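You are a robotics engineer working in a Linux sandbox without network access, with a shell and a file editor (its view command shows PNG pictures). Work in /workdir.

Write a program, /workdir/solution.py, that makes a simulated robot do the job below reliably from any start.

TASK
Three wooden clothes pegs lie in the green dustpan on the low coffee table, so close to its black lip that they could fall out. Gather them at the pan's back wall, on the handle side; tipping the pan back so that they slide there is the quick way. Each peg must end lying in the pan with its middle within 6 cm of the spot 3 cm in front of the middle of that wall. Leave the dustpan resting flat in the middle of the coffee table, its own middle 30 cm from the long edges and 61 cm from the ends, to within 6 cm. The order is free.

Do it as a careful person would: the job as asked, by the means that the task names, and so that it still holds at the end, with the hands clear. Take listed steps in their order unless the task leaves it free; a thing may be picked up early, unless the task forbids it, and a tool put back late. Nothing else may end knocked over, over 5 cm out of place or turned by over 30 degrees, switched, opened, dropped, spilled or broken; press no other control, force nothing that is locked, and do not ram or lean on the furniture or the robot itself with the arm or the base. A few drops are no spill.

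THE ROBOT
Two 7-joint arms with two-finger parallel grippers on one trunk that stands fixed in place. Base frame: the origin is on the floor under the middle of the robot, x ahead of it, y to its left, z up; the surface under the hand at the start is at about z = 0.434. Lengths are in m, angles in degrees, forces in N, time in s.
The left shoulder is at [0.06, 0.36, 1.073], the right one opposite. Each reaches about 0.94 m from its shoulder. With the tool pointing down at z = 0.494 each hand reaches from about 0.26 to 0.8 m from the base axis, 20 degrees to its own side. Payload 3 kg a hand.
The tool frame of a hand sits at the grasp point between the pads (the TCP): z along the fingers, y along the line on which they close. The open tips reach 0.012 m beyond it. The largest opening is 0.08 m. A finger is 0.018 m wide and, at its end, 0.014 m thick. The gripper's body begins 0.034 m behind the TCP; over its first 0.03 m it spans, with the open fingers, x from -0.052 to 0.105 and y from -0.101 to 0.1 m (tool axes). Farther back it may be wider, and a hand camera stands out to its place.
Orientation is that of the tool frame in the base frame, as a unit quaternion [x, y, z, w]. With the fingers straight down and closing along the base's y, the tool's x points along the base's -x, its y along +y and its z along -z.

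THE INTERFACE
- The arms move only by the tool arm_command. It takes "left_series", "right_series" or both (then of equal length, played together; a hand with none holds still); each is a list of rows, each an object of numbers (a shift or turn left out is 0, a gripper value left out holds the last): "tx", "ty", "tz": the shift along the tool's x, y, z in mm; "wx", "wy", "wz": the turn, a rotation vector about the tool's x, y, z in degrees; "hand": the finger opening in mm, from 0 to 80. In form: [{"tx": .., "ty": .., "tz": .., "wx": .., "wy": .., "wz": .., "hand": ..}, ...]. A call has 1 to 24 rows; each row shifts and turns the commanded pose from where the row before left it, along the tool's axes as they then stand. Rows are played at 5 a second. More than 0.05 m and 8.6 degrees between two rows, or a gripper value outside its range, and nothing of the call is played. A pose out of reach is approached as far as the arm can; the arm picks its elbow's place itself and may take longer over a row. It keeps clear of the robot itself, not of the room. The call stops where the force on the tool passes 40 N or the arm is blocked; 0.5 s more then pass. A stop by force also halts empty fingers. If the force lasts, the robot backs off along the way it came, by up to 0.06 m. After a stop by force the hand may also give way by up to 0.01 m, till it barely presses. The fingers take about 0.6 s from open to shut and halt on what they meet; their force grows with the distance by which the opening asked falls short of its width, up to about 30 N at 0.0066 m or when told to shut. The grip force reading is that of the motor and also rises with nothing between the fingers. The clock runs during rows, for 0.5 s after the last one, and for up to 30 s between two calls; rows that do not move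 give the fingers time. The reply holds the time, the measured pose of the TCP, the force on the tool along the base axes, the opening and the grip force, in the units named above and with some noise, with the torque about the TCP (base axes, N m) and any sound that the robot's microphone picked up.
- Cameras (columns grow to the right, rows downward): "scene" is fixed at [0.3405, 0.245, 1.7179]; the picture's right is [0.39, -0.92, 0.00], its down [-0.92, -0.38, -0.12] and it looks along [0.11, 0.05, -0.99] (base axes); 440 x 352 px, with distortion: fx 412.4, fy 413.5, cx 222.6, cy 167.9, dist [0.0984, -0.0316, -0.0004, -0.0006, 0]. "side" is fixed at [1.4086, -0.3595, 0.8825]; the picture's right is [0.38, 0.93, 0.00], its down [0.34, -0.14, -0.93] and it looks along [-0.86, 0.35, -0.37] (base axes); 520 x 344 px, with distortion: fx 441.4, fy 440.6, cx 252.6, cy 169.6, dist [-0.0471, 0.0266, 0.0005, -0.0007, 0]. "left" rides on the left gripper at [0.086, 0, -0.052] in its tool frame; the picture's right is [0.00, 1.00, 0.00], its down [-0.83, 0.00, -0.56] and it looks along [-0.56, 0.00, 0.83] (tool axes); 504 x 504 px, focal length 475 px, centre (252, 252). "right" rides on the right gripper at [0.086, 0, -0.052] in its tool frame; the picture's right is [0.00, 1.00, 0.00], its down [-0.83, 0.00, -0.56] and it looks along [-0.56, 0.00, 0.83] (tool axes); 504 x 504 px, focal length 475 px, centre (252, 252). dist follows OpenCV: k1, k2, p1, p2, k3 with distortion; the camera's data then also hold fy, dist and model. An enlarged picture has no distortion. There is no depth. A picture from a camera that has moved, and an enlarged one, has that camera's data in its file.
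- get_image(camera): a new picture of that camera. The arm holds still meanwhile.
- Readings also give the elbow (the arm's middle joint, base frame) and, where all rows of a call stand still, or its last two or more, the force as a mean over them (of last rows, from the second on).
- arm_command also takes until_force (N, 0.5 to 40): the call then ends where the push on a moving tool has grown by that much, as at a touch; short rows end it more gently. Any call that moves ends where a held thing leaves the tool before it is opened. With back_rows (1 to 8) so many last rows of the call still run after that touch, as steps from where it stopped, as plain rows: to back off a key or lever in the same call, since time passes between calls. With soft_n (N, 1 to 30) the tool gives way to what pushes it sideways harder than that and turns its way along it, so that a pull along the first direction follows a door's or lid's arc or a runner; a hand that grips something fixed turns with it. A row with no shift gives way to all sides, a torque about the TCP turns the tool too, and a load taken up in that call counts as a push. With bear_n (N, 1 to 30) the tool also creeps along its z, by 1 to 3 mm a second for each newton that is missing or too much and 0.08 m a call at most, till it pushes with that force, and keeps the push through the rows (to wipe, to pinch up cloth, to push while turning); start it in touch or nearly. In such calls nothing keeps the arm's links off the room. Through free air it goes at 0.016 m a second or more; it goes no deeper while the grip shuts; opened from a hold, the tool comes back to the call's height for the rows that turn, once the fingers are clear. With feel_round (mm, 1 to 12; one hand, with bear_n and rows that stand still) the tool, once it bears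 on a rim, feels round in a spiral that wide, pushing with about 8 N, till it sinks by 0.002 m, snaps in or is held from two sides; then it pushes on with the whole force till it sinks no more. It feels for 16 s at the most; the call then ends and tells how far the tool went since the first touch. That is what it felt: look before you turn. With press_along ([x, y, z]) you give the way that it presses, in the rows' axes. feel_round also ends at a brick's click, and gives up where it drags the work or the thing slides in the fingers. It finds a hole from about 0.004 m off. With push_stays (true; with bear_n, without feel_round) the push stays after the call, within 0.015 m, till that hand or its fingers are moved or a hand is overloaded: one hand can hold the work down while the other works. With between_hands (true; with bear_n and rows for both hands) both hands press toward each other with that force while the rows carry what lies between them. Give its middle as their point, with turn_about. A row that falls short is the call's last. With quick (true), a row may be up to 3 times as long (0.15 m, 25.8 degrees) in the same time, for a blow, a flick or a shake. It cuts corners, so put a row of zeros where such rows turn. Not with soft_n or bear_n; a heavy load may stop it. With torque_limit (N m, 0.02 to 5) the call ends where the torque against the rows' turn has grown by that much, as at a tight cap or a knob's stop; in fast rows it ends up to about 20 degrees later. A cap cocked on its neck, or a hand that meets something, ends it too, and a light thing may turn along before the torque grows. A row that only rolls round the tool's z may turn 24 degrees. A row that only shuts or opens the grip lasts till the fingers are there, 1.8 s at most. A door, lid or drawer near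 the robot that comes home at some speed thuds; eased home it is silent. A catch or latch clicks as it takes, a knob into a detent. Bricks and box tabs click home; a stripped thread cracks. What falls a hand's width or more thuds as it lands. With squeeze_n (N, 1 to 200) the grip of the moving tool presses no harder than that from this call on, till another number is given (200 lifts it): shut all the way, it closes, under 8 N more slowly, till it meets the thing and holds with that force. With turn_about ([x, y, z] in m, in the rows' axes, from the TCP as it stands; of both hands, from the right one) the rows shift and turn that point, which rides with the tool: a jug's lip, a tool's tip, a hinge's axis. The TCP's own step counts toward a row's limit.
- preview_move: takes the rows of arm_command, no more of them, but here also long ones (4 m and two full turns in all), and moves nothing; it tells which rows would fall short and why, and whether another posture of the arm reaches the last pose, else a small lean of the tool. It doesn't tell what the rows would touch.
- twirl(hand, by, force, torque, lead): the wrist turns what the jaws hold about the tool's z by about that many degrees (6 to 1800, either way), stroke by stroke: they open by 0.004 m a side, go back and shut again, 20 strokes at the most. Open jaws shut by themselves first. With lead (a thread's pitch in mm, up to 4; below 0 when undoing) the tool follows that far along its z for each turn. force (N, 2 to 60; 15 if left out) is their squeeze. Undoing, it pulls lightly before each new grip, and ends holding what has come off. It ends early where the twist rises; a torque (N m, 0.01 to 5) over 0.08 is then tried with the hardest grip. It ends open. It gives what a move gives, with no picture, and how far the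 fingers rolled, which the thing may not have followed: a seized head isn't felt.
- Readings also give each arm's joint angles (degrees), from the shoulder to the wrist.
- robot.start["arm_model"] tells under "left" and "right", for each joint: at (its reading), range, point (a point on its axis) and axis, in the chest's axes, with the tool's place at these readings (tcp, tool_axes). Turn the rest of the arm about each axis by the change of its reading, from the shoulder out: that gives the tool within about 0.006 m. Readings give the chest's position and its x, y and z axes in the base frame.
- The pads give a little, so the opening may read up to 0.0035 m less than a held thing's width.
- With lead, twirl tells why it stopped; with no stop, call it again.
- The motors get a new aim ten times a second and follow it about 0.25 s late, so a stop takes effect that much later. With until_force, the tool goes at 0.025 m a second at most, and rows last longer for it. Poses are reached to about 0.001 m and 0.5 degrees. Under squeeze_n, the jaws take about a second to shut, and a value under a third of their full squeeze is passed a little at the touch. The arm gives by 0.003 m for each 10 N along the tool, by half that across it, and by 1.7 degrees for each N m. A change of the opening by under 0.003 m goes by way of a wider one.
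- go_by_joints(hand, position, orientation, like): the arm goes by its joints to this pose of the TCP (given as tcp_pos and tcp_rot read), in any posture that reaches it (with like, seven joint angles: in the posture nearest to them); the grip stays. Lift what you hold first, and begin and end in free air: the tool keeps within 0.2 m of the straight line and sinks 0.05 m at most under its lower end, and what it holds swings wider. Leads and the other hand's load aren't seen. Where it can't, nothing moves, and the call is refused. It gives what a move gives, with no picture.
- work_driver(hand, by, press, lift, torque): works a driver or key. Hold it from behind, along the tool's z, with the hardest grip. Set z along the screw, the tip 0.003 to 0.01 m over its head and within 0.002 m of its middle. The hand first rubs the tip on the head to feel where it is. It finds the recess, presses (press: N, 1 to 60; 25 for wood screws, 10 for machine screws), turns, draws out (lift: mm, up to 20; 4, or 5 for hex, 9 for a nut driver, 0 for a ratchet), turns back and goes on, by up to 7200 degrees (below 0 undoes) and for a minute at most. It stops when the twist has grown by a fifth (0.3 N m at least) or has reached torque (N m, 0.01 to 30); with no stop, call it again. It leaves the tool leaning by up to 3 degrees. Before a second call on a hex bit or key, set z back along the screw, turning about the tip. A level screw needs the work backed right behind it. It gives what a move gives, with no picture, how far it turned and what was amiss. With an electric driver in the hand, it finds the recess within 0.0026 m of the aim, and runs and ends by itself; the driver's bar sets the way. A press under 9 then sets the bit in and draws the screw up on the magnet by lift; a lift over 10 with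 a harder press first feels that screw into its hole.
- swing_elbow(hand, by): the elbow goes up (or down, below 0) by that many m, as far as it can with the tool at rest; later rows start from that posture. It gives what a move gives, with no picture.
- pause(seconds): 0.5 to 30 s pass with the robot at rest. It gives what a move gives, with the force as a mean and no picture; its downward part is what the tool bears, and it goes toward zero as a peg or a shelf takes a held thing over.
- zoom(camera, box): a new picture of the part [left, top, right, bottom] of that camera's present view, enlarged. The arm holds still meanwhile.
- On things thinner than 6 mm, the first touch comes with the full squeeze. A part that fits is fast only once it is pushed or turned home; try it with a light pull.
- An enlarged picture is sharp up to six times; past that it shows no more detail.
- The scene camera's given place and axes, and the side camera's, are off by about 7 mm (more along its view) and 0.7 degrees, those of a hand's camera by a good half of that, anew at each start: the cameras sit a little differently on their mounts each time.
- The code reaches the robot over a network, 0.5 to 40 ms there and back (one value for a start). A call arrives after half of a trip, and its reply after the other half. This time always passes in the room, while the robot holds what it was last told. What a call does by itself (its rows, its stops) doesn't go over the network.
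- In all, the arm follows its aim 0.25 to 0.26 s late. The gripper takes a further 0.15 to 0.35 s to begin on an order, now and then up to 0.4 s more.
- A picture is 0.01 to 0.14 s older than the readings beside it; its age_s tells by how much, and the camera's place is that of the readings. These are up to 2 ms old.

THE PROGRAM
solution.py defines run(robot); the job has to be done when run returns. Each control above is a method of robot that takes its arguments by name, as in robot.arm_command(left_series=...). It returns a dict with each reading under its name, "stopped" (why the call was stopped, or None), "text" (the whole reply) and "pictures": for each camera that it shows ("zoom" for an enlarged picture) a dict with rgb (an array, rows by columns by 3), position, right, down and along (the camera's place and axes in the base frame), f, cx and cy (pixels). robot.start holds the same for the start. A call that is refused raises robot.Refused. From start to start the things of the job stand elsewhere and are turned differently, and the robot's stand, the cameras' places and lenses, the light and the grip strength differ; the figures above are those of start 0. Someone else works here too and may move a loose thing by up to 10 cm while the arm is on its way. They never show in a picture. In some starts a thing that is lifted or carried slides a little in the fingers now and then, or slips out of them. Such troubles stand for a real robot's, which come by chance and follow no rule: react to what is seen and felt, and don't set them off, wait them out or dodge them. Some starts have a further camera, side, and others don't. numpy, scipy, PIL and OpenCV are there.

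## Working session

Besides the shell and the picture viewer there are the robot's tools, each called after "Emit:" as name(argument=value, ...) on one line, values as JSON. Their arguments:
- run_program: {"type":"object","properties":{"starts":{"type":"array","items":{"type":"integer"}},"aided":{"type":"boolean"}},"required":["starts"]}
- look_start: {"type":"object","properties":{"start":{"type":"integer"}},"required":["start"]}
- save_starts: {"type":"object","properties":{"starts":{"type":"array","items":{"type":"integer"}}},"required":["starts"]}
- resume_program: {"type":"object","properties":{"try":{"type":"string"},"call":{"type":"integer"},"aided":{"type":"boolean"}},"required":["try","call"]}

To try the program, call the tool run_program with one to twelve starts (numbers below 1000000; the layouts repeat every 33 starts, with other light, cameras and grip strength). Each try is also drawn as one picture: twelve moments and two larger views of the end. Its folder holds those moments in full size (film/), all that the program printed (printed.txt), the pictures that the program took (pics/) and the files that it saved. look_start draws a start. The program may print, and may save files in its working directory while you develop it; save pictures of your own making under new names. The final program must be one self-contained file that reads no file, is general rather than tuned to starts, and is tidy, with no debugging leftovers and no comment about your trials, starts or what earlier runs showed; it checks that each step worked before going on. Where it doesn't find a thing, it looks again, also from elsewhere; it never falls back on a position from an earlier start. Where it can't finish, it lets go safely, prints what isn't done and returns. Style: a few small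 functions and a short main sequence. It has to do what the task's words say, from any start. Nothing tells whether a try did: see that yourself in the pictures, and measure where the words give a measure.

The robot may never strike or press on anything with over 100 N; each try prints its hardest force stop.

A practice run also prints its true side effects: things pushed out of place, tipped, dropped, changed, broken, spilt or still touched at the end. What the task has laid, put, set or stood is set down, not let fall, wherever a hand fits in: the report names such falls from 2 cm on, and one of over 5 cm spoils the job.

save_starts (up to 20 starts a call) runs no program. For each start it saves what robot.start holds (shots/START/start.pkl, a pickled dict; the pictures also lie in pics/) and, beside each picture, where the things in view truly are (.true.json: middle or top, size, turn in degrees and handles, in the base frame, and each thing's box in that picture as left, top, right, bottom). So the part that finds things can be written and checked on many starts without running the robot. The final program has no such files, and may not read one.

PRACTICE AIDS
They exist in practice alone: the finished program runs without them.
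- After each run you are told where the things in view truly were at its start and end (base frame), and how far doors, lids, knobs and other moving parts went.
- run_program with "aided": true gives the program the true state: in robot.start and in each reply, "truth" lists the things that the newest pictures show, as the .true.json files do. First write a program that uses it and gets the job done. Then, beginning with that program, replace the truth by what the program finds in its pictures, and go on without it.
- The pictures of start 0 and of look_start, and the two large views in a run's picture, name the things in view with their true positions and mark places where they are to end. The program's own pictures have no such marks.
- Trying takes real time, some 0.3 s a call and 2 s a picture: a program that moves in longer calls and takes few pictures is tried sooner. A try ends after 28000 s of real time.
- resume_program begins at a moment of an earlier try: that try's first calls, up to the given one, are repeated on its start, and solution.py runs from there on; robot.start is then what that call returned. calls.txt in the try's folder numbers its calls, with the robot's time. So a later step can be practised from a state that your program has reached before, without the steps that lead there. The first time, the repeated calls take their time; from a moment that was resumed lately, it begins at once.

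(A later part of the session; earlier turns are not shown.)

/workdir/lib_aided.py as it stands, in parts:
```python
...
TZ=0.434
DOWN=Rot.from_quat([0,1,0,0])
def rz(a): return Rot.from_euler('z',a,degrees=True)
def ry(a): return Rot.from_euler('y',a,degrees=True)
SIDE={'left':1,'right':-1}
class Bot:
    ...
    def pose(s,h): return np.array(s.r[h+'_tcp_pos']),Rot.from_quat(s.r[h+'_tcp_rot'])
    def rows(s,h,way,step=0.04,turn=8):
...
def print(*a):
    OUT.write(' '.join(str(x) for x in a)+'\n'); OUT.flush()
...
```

```bash
cd /workdir; for s in 0 2 7 13 23 24; do echo == $s; grep -v "^look\|^open\|^at\|^carry\|^level\|^down" runs/008_start$s/trace.txt | sed 's/ T \[[^]]*\]//; s/(\[//g; s/\], /;/g; s/, /,/g' | cut -c1-170; done
```

```text
== 0
short [0.005 0.429]
pinch 18.9 [0.569,-0.1256,0.4652] F [-0.3,-0.4,-0.2] w 0.003 [] | pan [ 0.627 -0.005  0.434] 0.0 0 [-131,-50,9;88),-144,9,9;90),-130,51,9;92)] [112.7,114.4,112.3]
pulled 22.5 [0.4881,0.07,0.468] F [-0.4,-0.3,-2.1] w 0.003 [] | pan [0.546 0.191 0.437] 0.0 0 [-131,-51,9;88),-145,8,9;90),-131,50,9;92)] [113.1,115.3,112.7]
pinchpeg 45.3 [0.4169,0.2629,0.453] F [-1.1,0.2,-0.9] w 0.0112 [] | pan [0.547 0.191 0.434] 0.0 0 [-132,-50,9;87),-144,9,9;90),-130,50,9;90)] [113.6,114.4,111.8]
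tidied 50.2 [0.4341,0.2329,0.5331] F [0.3,-0.1,0.0] w 0.0202 [] | pan [0.547 0.191 0.434] 0.0 0 [-132,-50,9;87),-144,9,9;90),-110,19,9;90)] [113.6,114.4,82.2]
short [1.300e-02 1.793e+01]
short [ 0.058 17.46 ]
short [ 0.06  14.935]
pinchpeg 63.5 [0.422,0.1326,0.5104] F [0.0,0.0,-0.3] w 0.0001 [] | pan [0.547 0.191 0.434] 0.0 0 [-132,-50,9;87),-144,9,9;90),-110,19,9;90)] [113.6,114.4,82.2]
short [ 0.058 14.935]
short [ 0.024 14.374]
tidied 66.5 [0.4234,0.1345,0.5114] F [-0.3,-0.4,-0.4] w 0.02 [] | pan [0.547 0.191 0.434] 0.0 0 [-132,-50,9;87),-144,9,9;90),-110,19,9;90)] [113.6,114.4,82.2]
short [  0.269 107.419]
short [  0.164 102.426]
short [ 0.112 87.654]
short [ 0.092 87.228]
braced 77.3 [0.4779,0.1544,0.4965] F [-0.1,0.6,-0.7] w 0.0498 [] | pan [0.547 0.191 0.434] 0.0 0 [-132,-50,9;87),-144,9,9;90),-110,19,9;90)] [113.6,114.4,82.2]
grip 79.0 [0.4779,0.1544,0.4965] F [0.0,-0.4,0.3] w 0.0 [] | pan [0.547 0.191 0.434] 0.0 0 [-132,-50,9;87),-144,9,9;90),-110,19,9;90)] [113.6,114.4,82.2]
   force 22.2
short [4.4000e-02 7.1199e+01]
lift 89.0 [0.4923,0.1976,0.4749] F [-0.8,0.2,0.5] w 0.0 [] | pan [0.547 0.191 0.434] 0.0 0 [-132,-50,9;87),-144,9,9;90),-110,19,9;90)] [113.6,114.4,82.2]
short [ 0.076 71.285]
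short [ 0.089 80.306]
tilt 90.5 [0.4928,0.1987,0.4748] F [0.2,0.6,1.2] w 0.0 [] | pan [0.547 0.191 0.434] 0.0 0 [-132,-50,9;87),-144,9,9;90),-110,19,9;90)] [113.6,114.4,82.2]
held 92.0 [0.4929,0.1987,0.4749] F [1.1,0.3,-0.4] w 0.0 [] | pan [0.547 0.191 0.434] 0.0 0 [-132,-50,9;87),-144,9,9;90),-110,19,9;90)] [113.6,114.4,82.2]
short [ 0.071 69.64 ]
short [ 0.072 69.64 ]
short [0.101 0.   ]
short [ 0.287 78.076]
== 2
pinch 17.7 [0.4377,-0.0253,0.4668] F [0.0,0.4,0.4] w 0.003 [] | pan [ 0.566 -0.068  0.434] 45.0 0 [-131,-51,9;88),-144,8,9;90),-130,50,9;92)] [113.1,114.3,111.8]
pulled 22.0 [0.3374,0.2132,0.4701] F [0.4,-1.2,-1.3] w 0.003 [] | pan [0.464 0.169 0.434] 45.0 1 [-131,-50,7;87),-143,8,8;89),-129,51,8;92)] [112.7,113.3,111.4]
pinchpeg 45.5 [0.3237,0.1282,0.4537] F [-1.3,0.0,0.3] w 0.0116 [] | pan [0.466 0.171 0.434] 45.0 0 [-132,-51,9;88),-145,8,9;90),-130,50,9;90)] [114.0,115.3,111.8]
tidied 50.2 [0.3557,0.1236,0.5348] F [0.4,-0.8,0.0] w 0.0206 [] | pan [0.466 0.171 0.434] 45.0 0 [-132,-51,9;88),-145,8,9;90),-110,21,9;91)] [114.0,115.3,82.7]
short [0.018 0.42 ]
pinchpeg 62.8 [0.4234,0.0257,0.4702] F [-0.6,1.1,-0.2] w 0.0001 [] | pan [0.466 0.171 0.434] 45.0 0 [-132,-51,9;88),-145,8,9;90),-110,21,9;91)] [114.0,115.3,82.7]
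short [0.03  0.492]
tidied 66.1 [0.4101,0.0473,0.5338] F [-0.1,-0.6,-0.3] w 0.0198 [] | pan [0.466 0.171 0.434] 45.0 0 [-132,-51,9;88),-145,8,9;90),-110,21,9;91)] [114.0,115.3,82.7]
short [ 0.203 46.687]
braced 78.6 [0.472,0.1786,0.4675] F [0.4,0.2,0.3] w 0.0497 [] | pan [0.462 0.167 0.434] 45.0 0 [-132,-50,9;87),-144,8,9;90),-110,21,9;90)] [113.6,114.3,82.7]
grip 80.1 [0.4719,0.1787,0.4674] F [-1.3,-0.3,3.5] w 0.0221 [] | pan [0.46  0.167 0.434] 45.0 0 [-130,-50,9;87),-144,8,9;90),-108,21,9;91)] [111.8,114.3,80.8]
   force 29.4
short [2.000e-03 2.546e+00]
lift 81.5 [0.4751,0.1812,0.4737] F [0.5,-0.7,-2.4] w 0.0221 [] | pan [0.462 0.168 0.442] 45.0 5 [-130,-52,9;88),-144,8,9;90),-109,20,9;91)] [112.7,114.3,81.5]
short [0.005 2.546]
short [2.5000e-02 2.6529e+01]
tilt 82.8 [0.4754,0.1811,0.4746] F [-0.1,0.1,-2.8] w 0.0221 [] | pan [0.462 0.168 0.443] 45.0 5 [-130,-52,9;88),-143,7,9;90),-109,20,9;91)] [112.7,113.2,81.5]
held 84.3 [0.4754,0.1811,0.4747] F [-0.8,-0.9,-3.6] w 0.0221 [] | pan [0.462 0.168 0.443] 45.0 5 [-130,-52,9;88),-143,7,9;90),-109,20,9;91)] [112.7,113.2,81.5]
short [1.000e-03 5.481e+00]
STOP stopped in row 6 (left hand): the force on the tool changed by as much as was asked; the commanded pose now lies on the row's line,as far along as th
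short [ 0.182 44.11 ]
== 7
pinch 17.9 [0.4285,0.0333,0.4675] F [0.0,0.3,0.3] w 0.0026 [] | pan [ 0.555 -0.011  0.434] 45.0 0 [-130,-50,9;87),-144,8,9;90),-130,50,9;92)] [111.8,114.3,111.8]
short [0.029 0.258]
pulled 22.0 [0.3427,0.2544,0.4693] F [-0.3,-1.1,0.9] w 0.0026 [] | pan [0.47  0.21  0.435] 45.0 0 [-131,-49,9;88),-144,9,9;90),-131,51,9;92)] [112.3,114.4,113.1]
short [0.029 0.414]
short [0.005 0.221]
pinchpeg 46.3 [0.3243,0.1682,0.4529] F [-0.4,-0.1,0.3] w 0.0112 [] | pan [0.47  0.211 0.434] 45.0 0 [-132,-50,9;88),-144,9,9;90),-132,49,9;91)] [113.6,114.4,113.2]
tidied 51.3 [0.3618,0.1622,0.5329] F [-0.2,-0.1,-0.4] w 0.0202 [] | pan [0.47  0.211 0.434] 45.0 0 [-132,-50,9;88),-144,9,9;90),-110,19,9;90)] [113.6,114.4,82.2]
short [4.300e-02 6.693e+01]
short [ 0.072 66.515]
short [ 0.051 46.9  ]
pinchpeg 68.4 [0.437,0.1042,0.4848] F [-0.7,0.2,0.0] w 0.0 [] | pan [0.47  0.211 0.434] 45.0 0 [-132,-50,9;88),-144,9,9;90),-110,19,9;90)] [113.6,114.4,82.2]
short [4.30e-02 4.69e+01]
short [ 0.058 46.615]
tidied 71.2 [0.4384,0.1048,0.484] F [-0.3,-0.1,0.1] w 0.02 [] | pan [0.47  0.211 0.434] 45.0 0 [-132,-50,9;88),-144,9,9;90),-110,19,9;90)] [113.6,114.4,82.2]
short [ 0.282 95.085]
short [  0.151 133.696]
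short [  0.135 132.845]
short [1.14000e-01 1.31795e+02]
braced 79.1 [0.4447,0.1091,0.483] F [0.6,0.5,0.6] w 0.0499 [] | pan [0.47  0.211 0.434] 45.0 0 [-132,-50,9;88),-144,9,9;90),-110,19,9;90)] [113.6,114.4,82.2]
grip 80.9 [0.4447,0.1091,0.4831] F [0.5,0.3,-0.2] w 0.0001 [] | pan [0.47  0.211 0.434] 45.0 0 [-132,-50,9;88),-144,9,9;90),-110,19,9;90)] [113.6,114.4,82.2]
   force 22.0
short [1.60000e-02 1.22547e+02]
lift 93.1 [0.462,0.12,0.4732] F [0.1,-0.3,-0.2] w 0.0001 [] | pan [0.47  0.211 0.434] 45.0 0 [-132,-50,9;88),-144,9,9;90),-110,19,9;90)] [113.6,114.4,82.2]
short [  0.135 122.547]
short [  0.145 124.351]
tilt 95.4 [0.4627,0.1204,0.474] F [0.3,-0.6,-0.8] w 0.0001 [] | pan [0.47  0.211 0.434] 45.0 0 [-132,-50,9;88),-144,9,9;90),-110,19,9;90)] [113.6,114.4,82.2]
held 96.9 [0.4624,0.1203,0.4737] F [0.2,-1.1,-0.1] w 0.0001 [] | pan [0.47  0.211 0.434] 45.0 0 [-132,-50,9;88),-144,9,9;90),-110,19,9;90)] [113.6,114.4,82.2]
short [  0.13  121.985]
short [1.14000e-01 1.16197e+02]
short [0.099 0.   ]
short [ 0.278 82.97 ]
== 13
pinch 17.3 [0.5448,0.2212,0.4669] F [0.5,0.1,0.0] w 0.0029 [] | pan [0.484 0.1   0.434] -180.0 0 [-131,-50,9;88),-144,9,9;90),-131,50,9;92)] [112.7,114.4,112.7]
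pulled 21.4 [0.4615,-0.0189,0.4677] F [0.0,-0.5,-1.7] w 0.0029 [] | pan [ 0.401 -0.14   0.433] -180.0 1 [-132,-50,9;87),-145,9,9;90),-131,50,8;92)] [113.6,115.4,112.7]
pinchpeg 47.1 [0.532,-0.2148,0.4523] F [-1.2,0.0,0.4] w 0.011 [] | pan [ 0.403 -0.142  0.434] -180.0 0 [-130,-51,9;88),-144,8,9;90),-129,50,9;90)] [112.3,114.3,110.9]
tidied 51.8 [0.5129,-0.1846,0.5341] F [0.6,0.3,-0.8] w 0.02 [] | pan [ 0.403 -0.142  0.434] -180.0 0 [-130,-51,9;88),-144,8,9;90),-110,19,9;90)] [112.3,114.3,82.2]
pinchpeg 64.7 [0.5332,-0.0668,0.4524] F [0.2,0.7,-0.2] w 0.0112 [] | pan [ 0.403 -0.142  0.434] -180.0 0 [-130,-51,9;89),-144,8,9;90),-110,19,9;90)] [112.3,114.3,82.2]
tidied 68.8 [0.5294,-0.0963,0.5333] F [-0.1,0.5,-0.3] w 0.0203 [] | pan [ 0.403 -0.142  0.434] -180.0 0 [-124,-22,9;90),-144,8,9;90),-110,19,9;90)] [96.5,114.3,82.2]
braced 82.5 [0.392,-0.1401,0.4684] F [-0.8,0.7,-0.4] w 0.0499 [] | pan [ 0.408 -0.141  0.434] -180.0 0 [-125,-22,9;90),-144,9,9;90),-111,20,9;89)] [97.5,114.4,83.4]
grip 84.0 [0.3924,-0.1404,0.4685] F [0.8,-2.3,0.5] w 0.0221 [] | pan [ 0.409 -0.141  0.434] -180.0 0 [-125,-22,9;90),-144,8,9;90),-111,19,9;89)] [97.5,114.3,83.2]
   force 43.9
lift 85.6 [0.3884,-0.141,0.4764] F [-0.9,-1.0,-3.1] w 0.0221 [] | pan [ 0.41  -0.141  0.444] -180.0 8 [-125,-22,10;90),-143,9,10;90),-111,20,10;89)] [97.5,113.4,83.4]
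short [2.1000e-02 2.2132e+01]
tilt 87.2 [0.3805,-0.1416,0.4764] F [0.3,0.1,-3.0] w 0.0221 [] | pan [ 0.403 -0.142  0.446] -180.0 10 [-124,-22,9;90),-143,8,10;90),-110,20,9;89)] [96.5,113.3,82.5]
held 88.7 [0.3803,-0.1416,0.4763] F [0.2,0.9,-2.5] w 0.0221 [] | pan [ 0.403 -0.142  0.445] -180.0 10 [-123,-22,10;90),-143,8,10;90),-110,20,9;89)] [95.6,113.3,82.5]
short [0.008 7.294]
STOP stopped in row 9 (right hand): the force on the tool changed by as much as was asked; the commanded pose now lies on the row's line,as far along as t
short [0.005 2.85 ]
== 23
pinch 17.2 [0.5162,0.2198,0.4664] F [-0.1,0.5,0.1] w 0.0027 [] | pan [0.456 0.099 0.434] -180.0 0 [-131,-50,9;88),-144,9,9;90),-131,50,9;92)] [112.7,114.4,112.7]
pulled 21.4 [0.4616,-0.02,0.4687] F [0.2,-0.4,-2.3] w 0.0027 [] | pan [ 0.402 -0.141  0.435] -180.0 0 [-131,-51,10;88),-144,8,9;90),-130,50,9;92)] [113.1,114.3,111.8]
pinchpeg 47.7 [0.5322,-0.2119,0.4513] F [0.3,-0.3,0.3] w 0.0112 [] | pan [ 0.401 -0.141  0.434] -180.0 0 [-131,-51,9;88),-145,8,9;90),-131,50,9;90)] [113.1,115.3,112.7]
tidied 52.6 [0.5115,-0.1841,0.5336] F [0.0,0.1,-0.1] w 0.0201 [] | pan [ 0.401 -0.141  0.434] -180.0 0 [-131,-51,9;88),-145,8,9;90),-112,21,9;90)] [113.1,115.3,84.6]
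short [1.06000e-01 1.62341e+02]
short [1.21000e-01 1.62341e+02]
short [1.33000e-01 1.62341e+02]
pinchpeg 60.6 [0.5135,-0.1717,0.5331] F [0.7,-0.8,0.6] w 0.0 [] | pan [ 0.401 -0.141  0.434] -180.0 0 [-131,-51,9;88),-145,8,9;90),-112,21,9;90)] [113.1,115.3,84.6]
short [1.03000e-01 1.61861e+02]
short [6.50000e-02 1.60369e+02]
tidied 64.7 [0.5085,-0.1563,0.5335] F [0.1,-0.1,0.1] w 0.0201 [] | pan [ 0.401 -0.141  0.434] -180.0 0 [-131,-51,9;88),-145,8,9;90),-112,21,9;90)] [113.1,115.3,84.6]
short [ 0.23  77.241]
short [ 0.139 69.43 ]
short [ 0.148 67.186]
short [ 0.126 64.688]
braced 72.9 [0.4994,-0.1521,0.5311] F [0.1,-0.8,-0.1] w 0.0499 [] | pan [ 0.401 -0.141  0.434] -180.0 0 [-131,-51,9;88),-145,8,9;90),-112,21,9;90)] [113.1,115.3,84.6]
grip 74.6 [0.4994,-0.1522,0.5311] F [-0.7,-0.1,-0.4] w 0.0001 [] | pan [ 0.401 -0.141  0.434] -180.0 0 [-131,-51,9;88),-145,8,9;90),-112,21,9;90)] [113.1,115.3,84.6]
   force 29.1
short [ 0.016 13.003]
lift 82.4 [0.4978,-0.1503,0.491] F [0.5,-0.8,0.6] w 0.0001 [] | pan [ 0.401 -0.141  0.434] -180.0 0 [-131,-51,9;88),-145,8,9;90),-112,21,9;90)] [113.1,115.3,84.6]
tilt 86.5 [0.3701,-0.1407,0.4956] F [1.0,0.6,2.5] w 0.0001 [] | pan [ 0.371 -0.14   0.435] 179.0 11 [-132,-52,9;88),-146,7,8;90),-113,20,8;90)] [114.5,116.2,85.4]
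held 88.0 [0.3698,-0.1404,0.4954] F [1.5,-0.5,1.0] w 0.0001 [] | pan [ 0.371 -0.14   0.435] 179.0 11 [-132,-52,9;88),-146,7,8;90),-113,20,8;90)] [114.5,116.2,85.4]
short [ 0.134 23.334]
== 24
pinch 18.0 [0.517,-0.4237,0.4653] F [1.1,0.9,-1.0] w 0.0029 [] | pan [ 0.577 -0.303  0.434] 0.0 0 [-131,-50,9;87),-144,7,9;90),-131,51,9;92)] [112.7,114.2,113.1]
pulled 24.8 [0.4392,-0.0298,0.47] F [0.7,0.8,-1.8] w 0.0028 [] | pan [0.498 0.091 0.436] 0.0 1 [-131,-50,8;88),-144,7,8;90),-131,50,7;92)] [112.7,114.2,112.7]
pinchpeg 47.6 [0.3664,0.1656,0.4542] F [-0.6,0.4,0.6] w 0.0116 [] | pan [0.498 0.091 0.434] 0.0 0 [-131,-50,9;88),-144,7,9;90),-131,50,9;90)] [112.7,114.2,112.7]
tidied 53.0 [0.3912,0.133,0.5355] F [-0.3,0.7,0.1] w 0.0204 [] | pan [0.498 0.091 0.434] 0.0 0 [-131,-50,9;88),-145,7,9;92),-112,19,9;90)] [112.7,115.2,84.2]
pinchpeg 66.3 [0.3662,0.0186,0.4518] F [-0.1,-0.5,1.1] w 0.0117 [] | pan [0.498 0.091 0.434] 0.0 0 [-132,-50,9;90),-145,7,9;92),-112,19,9;90)] [113.6,115.2,84.2]
tidied 70.9 [0.3711,0.0447,0.5342] F [-0.5,-0.3,0.4] w 0.0194 [] | pan [0.498 0.091 0.434] 0.0 0 [-125,-25,9;90),-145,7,9;92),-112,19,9;90)] [98.2,115.2,84.2]
short [ 0.2   75.302]
short [ 0.135 63.78 ]
short [ 0.155 58.181]
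short [ 0.131 52.962]
braced 80.6 [0.4191,0.0635,0.56] F [0.3,-0.1,-0.6] w 0.0501 [] | pan [0.498 0.091 0.434] 0.0 0 [-125,-25,9;90),-145,7,9;92),-112,19,9;90)] [98.2,115.2,84.2]
grip 82.3 [0.4191,0.0635,0.56] F [-0.4,0.1,0.4] w 0.0001 [] | pan [0.498 0.091 0.434] 0.0 0 [-125,-25,9;90),-145,7,9;92),-112,19,9;90)] [98.2,115.2,84.2]
   force 17.3
short [ 0.083 49.873]
lift 84.2 [0.4197,0.063,0.5586] F [-0.2,0.6,-0.5] w 0.0001 [] | pan [0.498 0.091 0.434] 0.0 0 [-125,-25,9;90),-145,7,9;92),-112,19,9;90)] [98.2,115.2,84.2]
short [ 0.131 49.539]
short [ 0.129 57.885]
tilt 85.8 [0.4199,0.063,0.5574] F [0.0,0.3,0.6] w 0.0001 [] | pan [0.498 0.091 0.434] 0.0 0 [-125,-25,9;90),-145,7,9;92),-112,19,9;90)] [98.2,115.2,84.2]
held 87.3 [0.4198,0.063,0.5575] F [-0.1,-1.1,0.0] w 0.0001 [] | pan [0.498 0.091 0.434] 0.0 0 [-125,-25,9;90),-145,7,9;92),-112,19,9;90)] [98.2,115.2,84.2]
short [ 0.128 48.915]
short [ 0.117 41.338]
short [0.099 0.584]
short [ 0.22  50.389]
```

```bash
cd /workdir; grep -l MOVED runs/*/trace.txt; grep -h "force [0-9]" runs/008*/trace.txt | tr -d '\n'; echo; cat > kin.py <<'E'
import pickle,numpy as np
from scipy.spatial.transform import Rotation as Rot
from scipy.optimize import least_squares
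M=pickle.load(open('shots/0/start.pkl','rb'))['arm_model']
def fk(h,q):
    m=M[h]; p=np.array(m['tcp']); R=np.array(m['tool_axes']).T
    for i in range(6,-1,-1):
        r=Rot.from_rotvec(np.array(m['axis'][i])*np.radians(q[i]-m['at'][i])).as_matrix()
        p=r@(p-m['point'][i])+m['point'][i]; R=r@R
    return p+[0,0,1.073],Rot.from_matrix(R)
def ik(h,p,R,q0=None):
    q0=np.array(M[h]['at'] if q0 is None else q0)
    def f(q):
        a,B=fk(h,q); return np.r_[(a-p)*100,(R.inv()*B).as_rotvec()*20,q[2]*0.002]
    return least_squares(f,q0).x.round()
if __name__=='__main__':
    D=Rot.from_quat([0,1,0,0]); rz=lambda a:Rot.from_euler('z',a,degrees=True); ry=lambda a:Rot.from_euler('y',a,degrees=True)
    for name,tab,yaw in [('f1a',(.448,.191),0),('f1b',(.498,.091),0),('f2a',(.429,.134),45),('f2b',(.429,.204),45),('f3',(.452,-.141),180)]:
        P=rz(yaw); o=np.array([*tab,.434])+P.apply([.05,0,0])
        for h in ('left','right'):
            GR=ry(6)*(D if yaw<100 else rz(180)*D)
            print(name,h,'grip',ik(h,o+P.apply([.016,0,.034]),P*GR),'tip',ik(h,o+P.apply([.031,0,.06]),P*ry(32)*GR))
            for s in (1,-1): print('      peg',s,*[ik(h,o+P.apply([-.131,.07*s,.0185]),rz(a)*D) for a in ((yaw+90+180)%360-180,(yaw-90+180)%360-180)])
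E
python3 kin.py; python3 - <<'E'
import pickle,glob
from PIL import Image
W=Image.new('RGB',(6*330,4*330)); k=0
for f in sorted(glob.glob('/workdir/runs/008*/log.pkl')):
    L=[l for l in pickle.load(open(f,'rb')) if l['tag']=='look']
    for l in (L[0],L[1]):
        W.paste(Image.fromarray(l['pic']['rgb']).resize((330,330)),((k%6)*330,(k//6)*330)); k+=1
W.save('/workdir/pics/m.png')
E
```

```text
   force 22.2   force 43.9   force 29.4   force 29.1   force 17.3   force 40.8   force 31.4   force 31.8   force 22.0   force 26.0
f1a left grip [ 23.  77.   0. 101.  18.   8.   5.] tip [17. 83. -0. 74. 12. 60.  7.]
      peg 1 [ 18.  81.  -0. 125.  -0. -25. 108.] [ 18.  81.  -0. 125.  -0. -25. -72.]
      peg -1 [ 38.  79.  -0. 117.   0. -16. 128.] [ 38.  79.  -0. 117.   0. -16. -52.]
f1a right grip [ 48. 108.   5.  27.  -0.  45.  47.] tip [ 37. 105.  23.  27.   0.  64.  37.]
      peg 1 [ 64. 110.   0.  27.  -0.  41. -26.] [ 64. 110.   0.  27.  -0.  41. 154.]
      peg -1 [ 57.  85.   0.  83.   0.  12. -33.] [ 57.  85.   0.  83.   0.  12. 147.]
f1b left grip [28. 83. -0. 82.  8. 21. 21.] tip [ 19. 106.  11.  27.   1.  82.  19.]
      peg 1 [ 29.  79.   0. 114.   0. -13. 119.] [ 29.  79.  -0. 114.   0. -13. -61.]
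      peg -1 [ 44.  80.   0. 100.   0.  -1. 133.] [ 44.  80.  -0. 100.   0.  -1. -47.]
f1b right grip [ 40. 108.   3.  27.   1.  49.  38.] tip [ 30. 105.  19.  27.   0.  70.  30.]
      peg 1 [ 56.  92.   0.  64.   0.  24. -34.] [ 56.  92.  -0.  64.   0.  24. 146.]
      peg -1 [ 47.  82.   0.  94.   0.   4. -43.] [ 47.  82.  -0.  94.   0.   4. 137.]
f2a left grip [ 11.  77.   4. 108. -26.  -2.  84.] tip [14. 75. -0. 96. 50. 43. 12.]
      peg 1 [ 42.  80.   0. 121.   0. -21. 177.] [ 42.  80.  -0. 121.   0. -21.  -3.]
      peg -1 [ 46.  81.  -0.  99.  21.  -0. 161.] [ 43.  80.   0. 100.   0.  -1.  -2.]
f2a right grip [ 52. 108.   1.  27.  -0.  50.   7.] tip [ 50. 103.   4.  27.  -0.  72.   6.]
      peg 1 [ 62.  84.   0.  87.   0.   9. -73.] [ 62.  84.  -0.  87.   0.   9. 107.]
      peg -1 [ 47.  82.   0.  93.   0.   5. -88.] [47. 82. -0. 93.  0.  5. 92.]
f2b left grip [  3.  77.   3. 110. -35.  -3.  84.] tip [ 6. 74. -0. 98. 44. 43.  9.]
      peg 1 [ 32.  81.  -0. 126.  -0. -27. 167.] [ 32.  81.   0. 126.  -0. -27. -13.]
      peg -1 [ 47.  81.   0.  99.  69.  -0. 112.] [ 36.  79.  -0. 108.   0.  -7.  -9.]
f2b right grip [ 55. 107.   1.  27.  -0.  45.  10.] tip [ 53. 102.   5.  27.  -0.  66.   8.]
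      peg 1 [ 65.  90.  -0.  70.   0.  20. -70.] [ 65.  90.  -0.  70.   0.  20. 110.]
      peg -1 [ 52.  86.   0.  80.   0.  14. -83.] [52. 86.  0. 80.  0. 14. 97.]
f3 left grip [ 55.  85.  -0.  80. -23.  13.  77.] tip [ 62.  80.  -0.  82. -94.  33. 151.]
      peg 1 [ 50. 109.  -0.  27.   0.  38. -40.] [ 50. 109.  -0.  27.   0.  38. 140.]
      peg -1 [ 42.  94.  -0.  60.  -0.  26. -48.] [ 42.  94.  -0.  60.  -0.  26. 132.]
f3 right grip [ 38.  78.  -0. 119.  10. -23.  29.] tip [ 56.  90.   0. 116.  38. -57.  26.]
      peg 1 [ 17.  81.   0.  99.  -2.   0. 109.] [ 18.  81.   0.  99.   4.   0. -76.]
      peg -1 [ 31.  84.  -0.  87.   0.   9. 121.] [ 31.  84.  -0.  87.   0.   9. -59.]
```

View /workdir/pics/m.png

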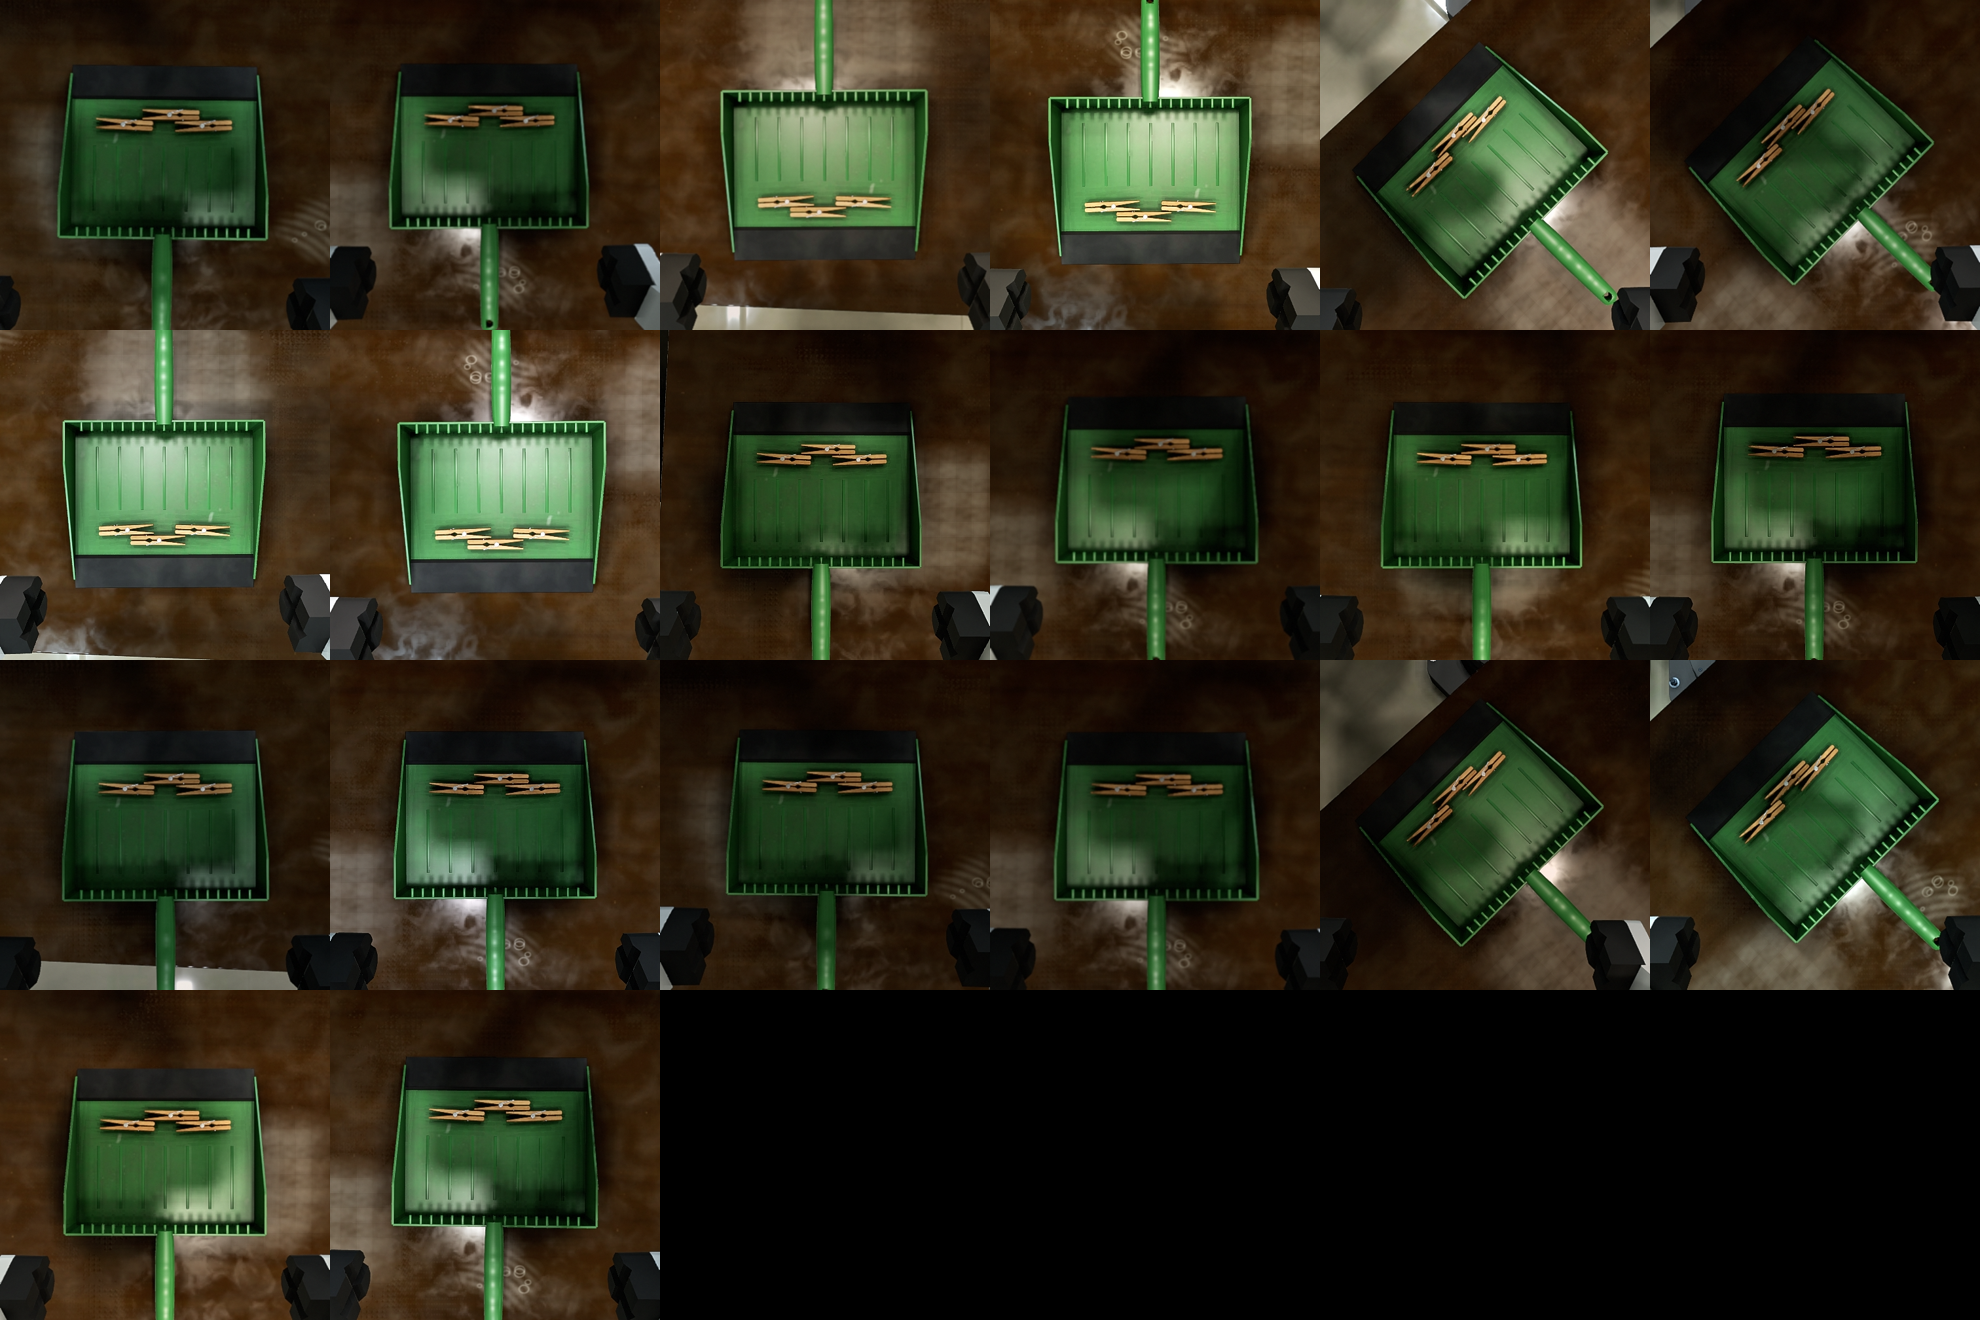

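```bash
cd /workdir; cat > body_prev.py <<'E'
LOOK=DOWN*ry(34)
def held(o,yaw,tilt,clear,GR,G=(0.016,0,0.034)):
    T=rz(yaw)*ry(tilt)
    low=min(T.apply(q)[2] for q in [(0.003,0,0),(0.133,0,0.045)])
    return np.array([o[0],o[1],TZ])+T.apply(G)+[0,0,clear-low],T*GR
def home(h): return (np.array([0.5,0.36*SIDE[h],1.1]),LOOK)
def go(b,h,p,R):
    q1=np.degrees(np.arctan2(0.36-SIDE[h]*p[1],p[0]-0.06))
    try:
        b.r=b.robot.go_by_joints(hand=h,position=list(p),orientation=list(R.as_quat()),like=[q1,30,0,110,0,60,q1])
        print('go',h,b.r['t'],b.r[h+'_joint angles'],np.round(b.pose(h)[0]-p,4),b.r['stopped'])
    except b.robot.Refused as e: print('refused',e)
def run(robot):
    b=Bot(robot)
    for h in SIDE: go(b,h,*home(h))
    for h in SIDE:
      for name,tab,yaw in [('f1a',(.448,.191),0),('f1b',(.498,.091),0),('f1c',(.498,.191),0),('f2a',(.429,.134),45),('f2b',(.429,.204),45),('f3',(.452,-.141),180)]:
        if h=='right' and name!='f3': continue
        P=rz(yaw); o=np.array([*tab,.434])+P.apply([.05,0,0])
        go(b,h,o+P.apply([-0.08,0,0.42])-LOOK.apply([0.086,0,-0.052]),LOOK)
        for flip in (0,180):
          GR=ry(6)*rz(flip)*DOWN
          p,R=held(o,yaw,0,0,GR)
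          for shift in (0,-0.05) if yaw<100 else (0,0.05):
            res=[]
            for turn in (0,-30,30,-60,60):
                g=np.array([*tab,.434])+rz(yaw+turn).apply([.05,0,0]); t=g+[shift,0,0]
                mid=rz(-90*SIDE[h])*DOWN if abs((yaw+flip)%360-180)<50 else R
                way=[(p+[0,0,.15],mid),(p+[0,0,.08],R),(p,R),held(o,yaw,8,.01,GR),held(t,yaw+turn,8,.01,GR),held(t,yaw+turn,19,.01,GR),held(t,yaw+turn,36,.01,GR),held(g,yaw+turn,8,.01,GR),held(g,yaw+turn,0,-.005,GR)]
                tx=robot.preview_move(**{h+'_series':b.rows(h,way,9,360)})['text']
                res.append(f'{turn}:'+('ok' if 'fall short' not in tx else tx.split('short: ')[1][:42]))
            print(name,h,'flip',flip,'shift',shift,' | '.join(res))
      go(b,h,*home(h))
E
cat lib_aided.py body_prev.py > solution.py; grep "short\|^tilt" runs/008_start9/trace.txt | cut -c1-150
```

```text
short [0.006 0.639]
short [0.006 3.35 ]
tilt 89.1 [0.5758, 0.0903, 0.4901] F [0.6, 0.0, -2.7] T [0.01, -0.25, -0.01] w 0.0221 [] | pan [0.546 0.09  0.468] 0.0 27 [([-14, -29, 8], 95), ([-29,
```

Emit:
run_program(starts=[1], aided=true)

```text
start 1: the program ran to its end; ended at 24 s after 151 calls; force stops 0; side effects: none; picture: runs/009_start1/film.png
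truly, at the start (base frame, m): clothes peg middle [0.475, -0.15, 0.443], turned 88.0 degrees; dustpan top [0.529, -0.1, 0.439], turned -180.0 degrees; clothes peg middle [0.462, -0.091, 0.443], turned 90.0 degrees; clothes peg middle [0.475, -0.05, 0.443], turned 92.0 degrees; dustpan middle [0.567, -0.1, 0.466], turned -180.0 degrees; coffee table top [0.448, 0.141, 0.434], turned 87.0 degrees
truly, at the end (base frame, m): clothes peg middle [0.475, -0.15, 0.443], turned 88.0 degrees; dustpan top [0.529, -0.1, 0.439], turned -180.0 degrees; clothes peg middle [0.462, -0.091, 0.443], turned 90.0 degrees; clothes peg middle [0.475, -0.05, 0.443], turned 92.0 degrees; dustpan middle [0.567, -0.1, 0.466], turned -180.0 degrees; coffee table top [0.448, 0.141, 0.434], turned 87.0 degrees
```

```bash
cd /workdir; d=$(ls -d runs/*|tail -1); sed 's/ at its end (1 is at the s*h*o*u*l*//g; s/row //g' $d/trace.txt | cut -c1-200
```

```text
go left 2.6 [3.5, 2.1, -3.5, 109.6, 0.0, 102.0, -0.3] [-0.0003  0.0003 -0.0007] None
go right 5.6 [3.5, 2.1, -3.5, 109.4, 0.2, 102.3, 0.1] [-0.0004  0.0002  0.0006] None
go left 7.4 [18.6, 31.8, 0.5, 123.8, 12.3, 57.6, 9.3] [ 0.0005 -0.0001 -0.0001] None
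f1a left flip 0 shift 0 0:ok | -30:ok | 30:ok | -60:ok | 60:ok
f1a left flip 0 shift -0.05 0:ok | -30:ok | 30:ok | -60:ok | 60:ok
f1a left flip 180 shift 0 0:ok | -30:ok | 30:ok | -60:ok | 60:ok
f1a left flip 180 shift -0.05 0:ok | -30:ok | 30:ok | -60:ok | 60:ok
go left 9.2 [20.8, 41.7, 6.0, 104.8, 11.2, 65.1, 18.7] [ 0.0004 -0.0003 -0.0001] None
f1b left flip 0 shift 0 0:7 (7: joint 2 at its end (1 is at  | -30:7, 8 (7: joint 2 at its end (1 is  | 30:ok | -60:7 (7: joint 2 at its end (1 is at  | 60:ok
f1b left flip 0 shift -0.05 0:ok | -30:ok | 30:ok | -60:ok | 60:ok
f1b left flip 180 shift 0 0:7 (7: joint 2 at its end (1 is at  | -30:7, 8 (7: joint 2 at its end (1 is  | 30:ok | -60:7 (7: joint 2 at its end (1 is at  | 60:ok
f1b left flip 180 shift -0.05 0:ok | -30:7 (7: joint 2 at its end (1 is at  | 30:ok | -60:ok | 60:ok
go left 10.7 [14.8, 36.9, 2.6, 113.5, 8.9, 62.5, 10.9] [0.0002 0.0004 0.0002] None
f1c left flip 0 shift 0 0:ok | -30:ok | 30:ok | -60:ok | 60:ok
f1c left flip 0 shift -0.05 0:ok | -30:ok | 30:ok | -60:ok | 60:ok
f1c left flip 180 shift 0 0:ok | -30:ok | 30:ok | -60:ok | 60:ok
f1c left flip 180 shift -0.05 0:ok | -30:ok | 30:ok | -60:ok | 60:ok
go left 12.1 [20.3, 34.2, 7.2, 119.7, 12.5, 57.6, 17.5] [-0.     -0.0003 -0.0002] None
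f2a left flip 0 shift 0 0:ok | -30:ok | 30:ok | -60:ok | 60:ok
f2a left flip 0 shift -0.05 0:ok | -30:ok | 30:ok | -60:ok | 60:ok
f2a left flip 180 shift 0 0:ok | -30:ok | 30:ok | -60:ok | 60:ok
f2a left flip 180 shift -0.05 0:ok | -30:ok | 30:ok | -60:ok | 60:ok
go left 13.6 [19.5, 31.0, 1.0, 125.3, 12.8, 56.6, 10.3] [ 0.0003  0.0003 -0.0001] None
f2b left flip 0 shift 0 0:ok | -30:ok | 30:ok | -60:ok | 60:ok
f2b left flip 0 shift -0.05 0:ok | -30:ok | 30:ok | -60:ok | 60:ok
f2b left flip 180 shift 0 0:ok | -30:ok | 30:ok | -60:ok | 60:ok
f2b left flip 180 shift -0.05 0:ok | -30:ok | 30:ok | -60:ok | 60:ok
go left 16.6 [31.4, 68.5, 17.4, 56.8, 5.6, 82.1, 39.5] [-0.0001  0.0003 -0.0001] None
f3 left flip 0 shift 0 0:ok | -30:ok | 30:ok | -60:7 (7: joint 2, 5 at its end (1 is  | 60:5, 6, 7, 8, 9 (5: joint 2 at its e
f3 left flip 0 shift 0.05 0:ok | -30:ok | 30:ok | -60:7 (7: joint 2, 5 at its end (1 is  | 60:5, 6, 7, 8 (5: joint 2 at its end 
f3 left flip 180 shift 0 0:7, 8 (7: the arm would meet the ro | -30:ok | 30:7, 8 (7: the arm would meet the ro | -60:7 (7: joint 2, 5 at its end (1 is  | 60:5, 6, 7, 8 (5: joint 2, 7 at its e
f3 left flip 180 shift 0.05 0:7 (7: the arm would meet the robot | -30:ok | 30:7 (7: the arm would meet the robot | -60:7, 8 (7: joint 6 at its end (1 is  | 60:5, 6, 7, 8 (5: joint 2, 7 at its e
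go left 19.6 [-0.2, 2.4, 0.3, 109.2, -0.1, 102.4, -0.1] [-0.0002  0.      0.    ] None
go right 21.4 [16.0, 40.7, 5.9, 106.4, 8.6, 65.3, 15.6] [0.0003 0.0005 0.0007] None
f3 right flip 0 shift 0 0:ok | -30:ok | 30:7, 8 (7: joint 2, 5 at its end (1  | -60:ok | 60:7, 8 (7: joint 2, 5 at its end (1 
f3 right flip 0 shift 0.05 0:ok | -30:ok | 30:7, 8 (7: joint 2, 5 at its end (1  | -60:ok | 60:7 (7: joint 2, 5 at its end (1 is 
f3 right flip 180 shift 0 0:7, 8 (7: joint 2, 5 at its end (1  | -30:ok | 30:7, 8 (7: joint 5 at its end (1 is  | -60:7, 8 (7: the arm would meet the ro | 60:ok
f3 right flip 180 shift 0.05 0:7, 8 (7: joint 2, 5 at its end (1  | -30:ok | 30:7, 8 (7: joint 5 at its end (1 is  | -60:ok | 60:ok
go right 23.7 [2.4, 2.2, -2.5, 109.5, 0.1, 102.1, -0.2] [-0.0006 -0.0002 -0.0006] None
```

```bash
cd /workdir; cat > feat.py <<'E'
import pickle,glob,numpy as np,cv2
from PIL import Image
tiles=[]
def brown(rgb):
    r,g,b=cv2.GaussianBlur(rgb.astype(np.float32),(0,0),1.2).transpose(2,0,1)
    return (r-g)/(r+g+6)
def green(rgb):
    r,g,b=cv2.GaussianBlur(rgb.astype(np.float32),(0,0),0.7).transpose(2,0,1)
    return (g-np.maximum(r,b))/(g+6)
def col(f,top):
    return cv2.applyColorMap((np.clip(f/top,0,1)*255).astype(np.uint8),cv2.COLORMAP_JET)[:,:,::-1]
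W=Image.new('RGB',(8*240,6*220))
k=0
for f in sorted(glob.glob('runs/008*/log.pkl'))[:8]:
    L=pickle.load(open(f,'rb'))
    for j,l in enumerate(L[:3]):
        W.paste(Image.fromarray(col(brown(l['pic']['rgb']),0.4)).resize((240,220)),(k*240,j*220))
    for j,l in enumerate([L[3],[l for l in L if l['tag']=='look'][-1]]):
        W.paste(Image.fromarray(col(green(l['pic']['rgb']),0.4)).resize((240,220)),(k*240,(3+j)*220))
    W.paste(Image.fromarray(col(brown(l['pic']['rgb']),0.4)).resize((240,220)),(k*240,5*220))
    k+=1
W.save('pics/m.png')
E
python3 feat.py
```

```text
(no output)
```

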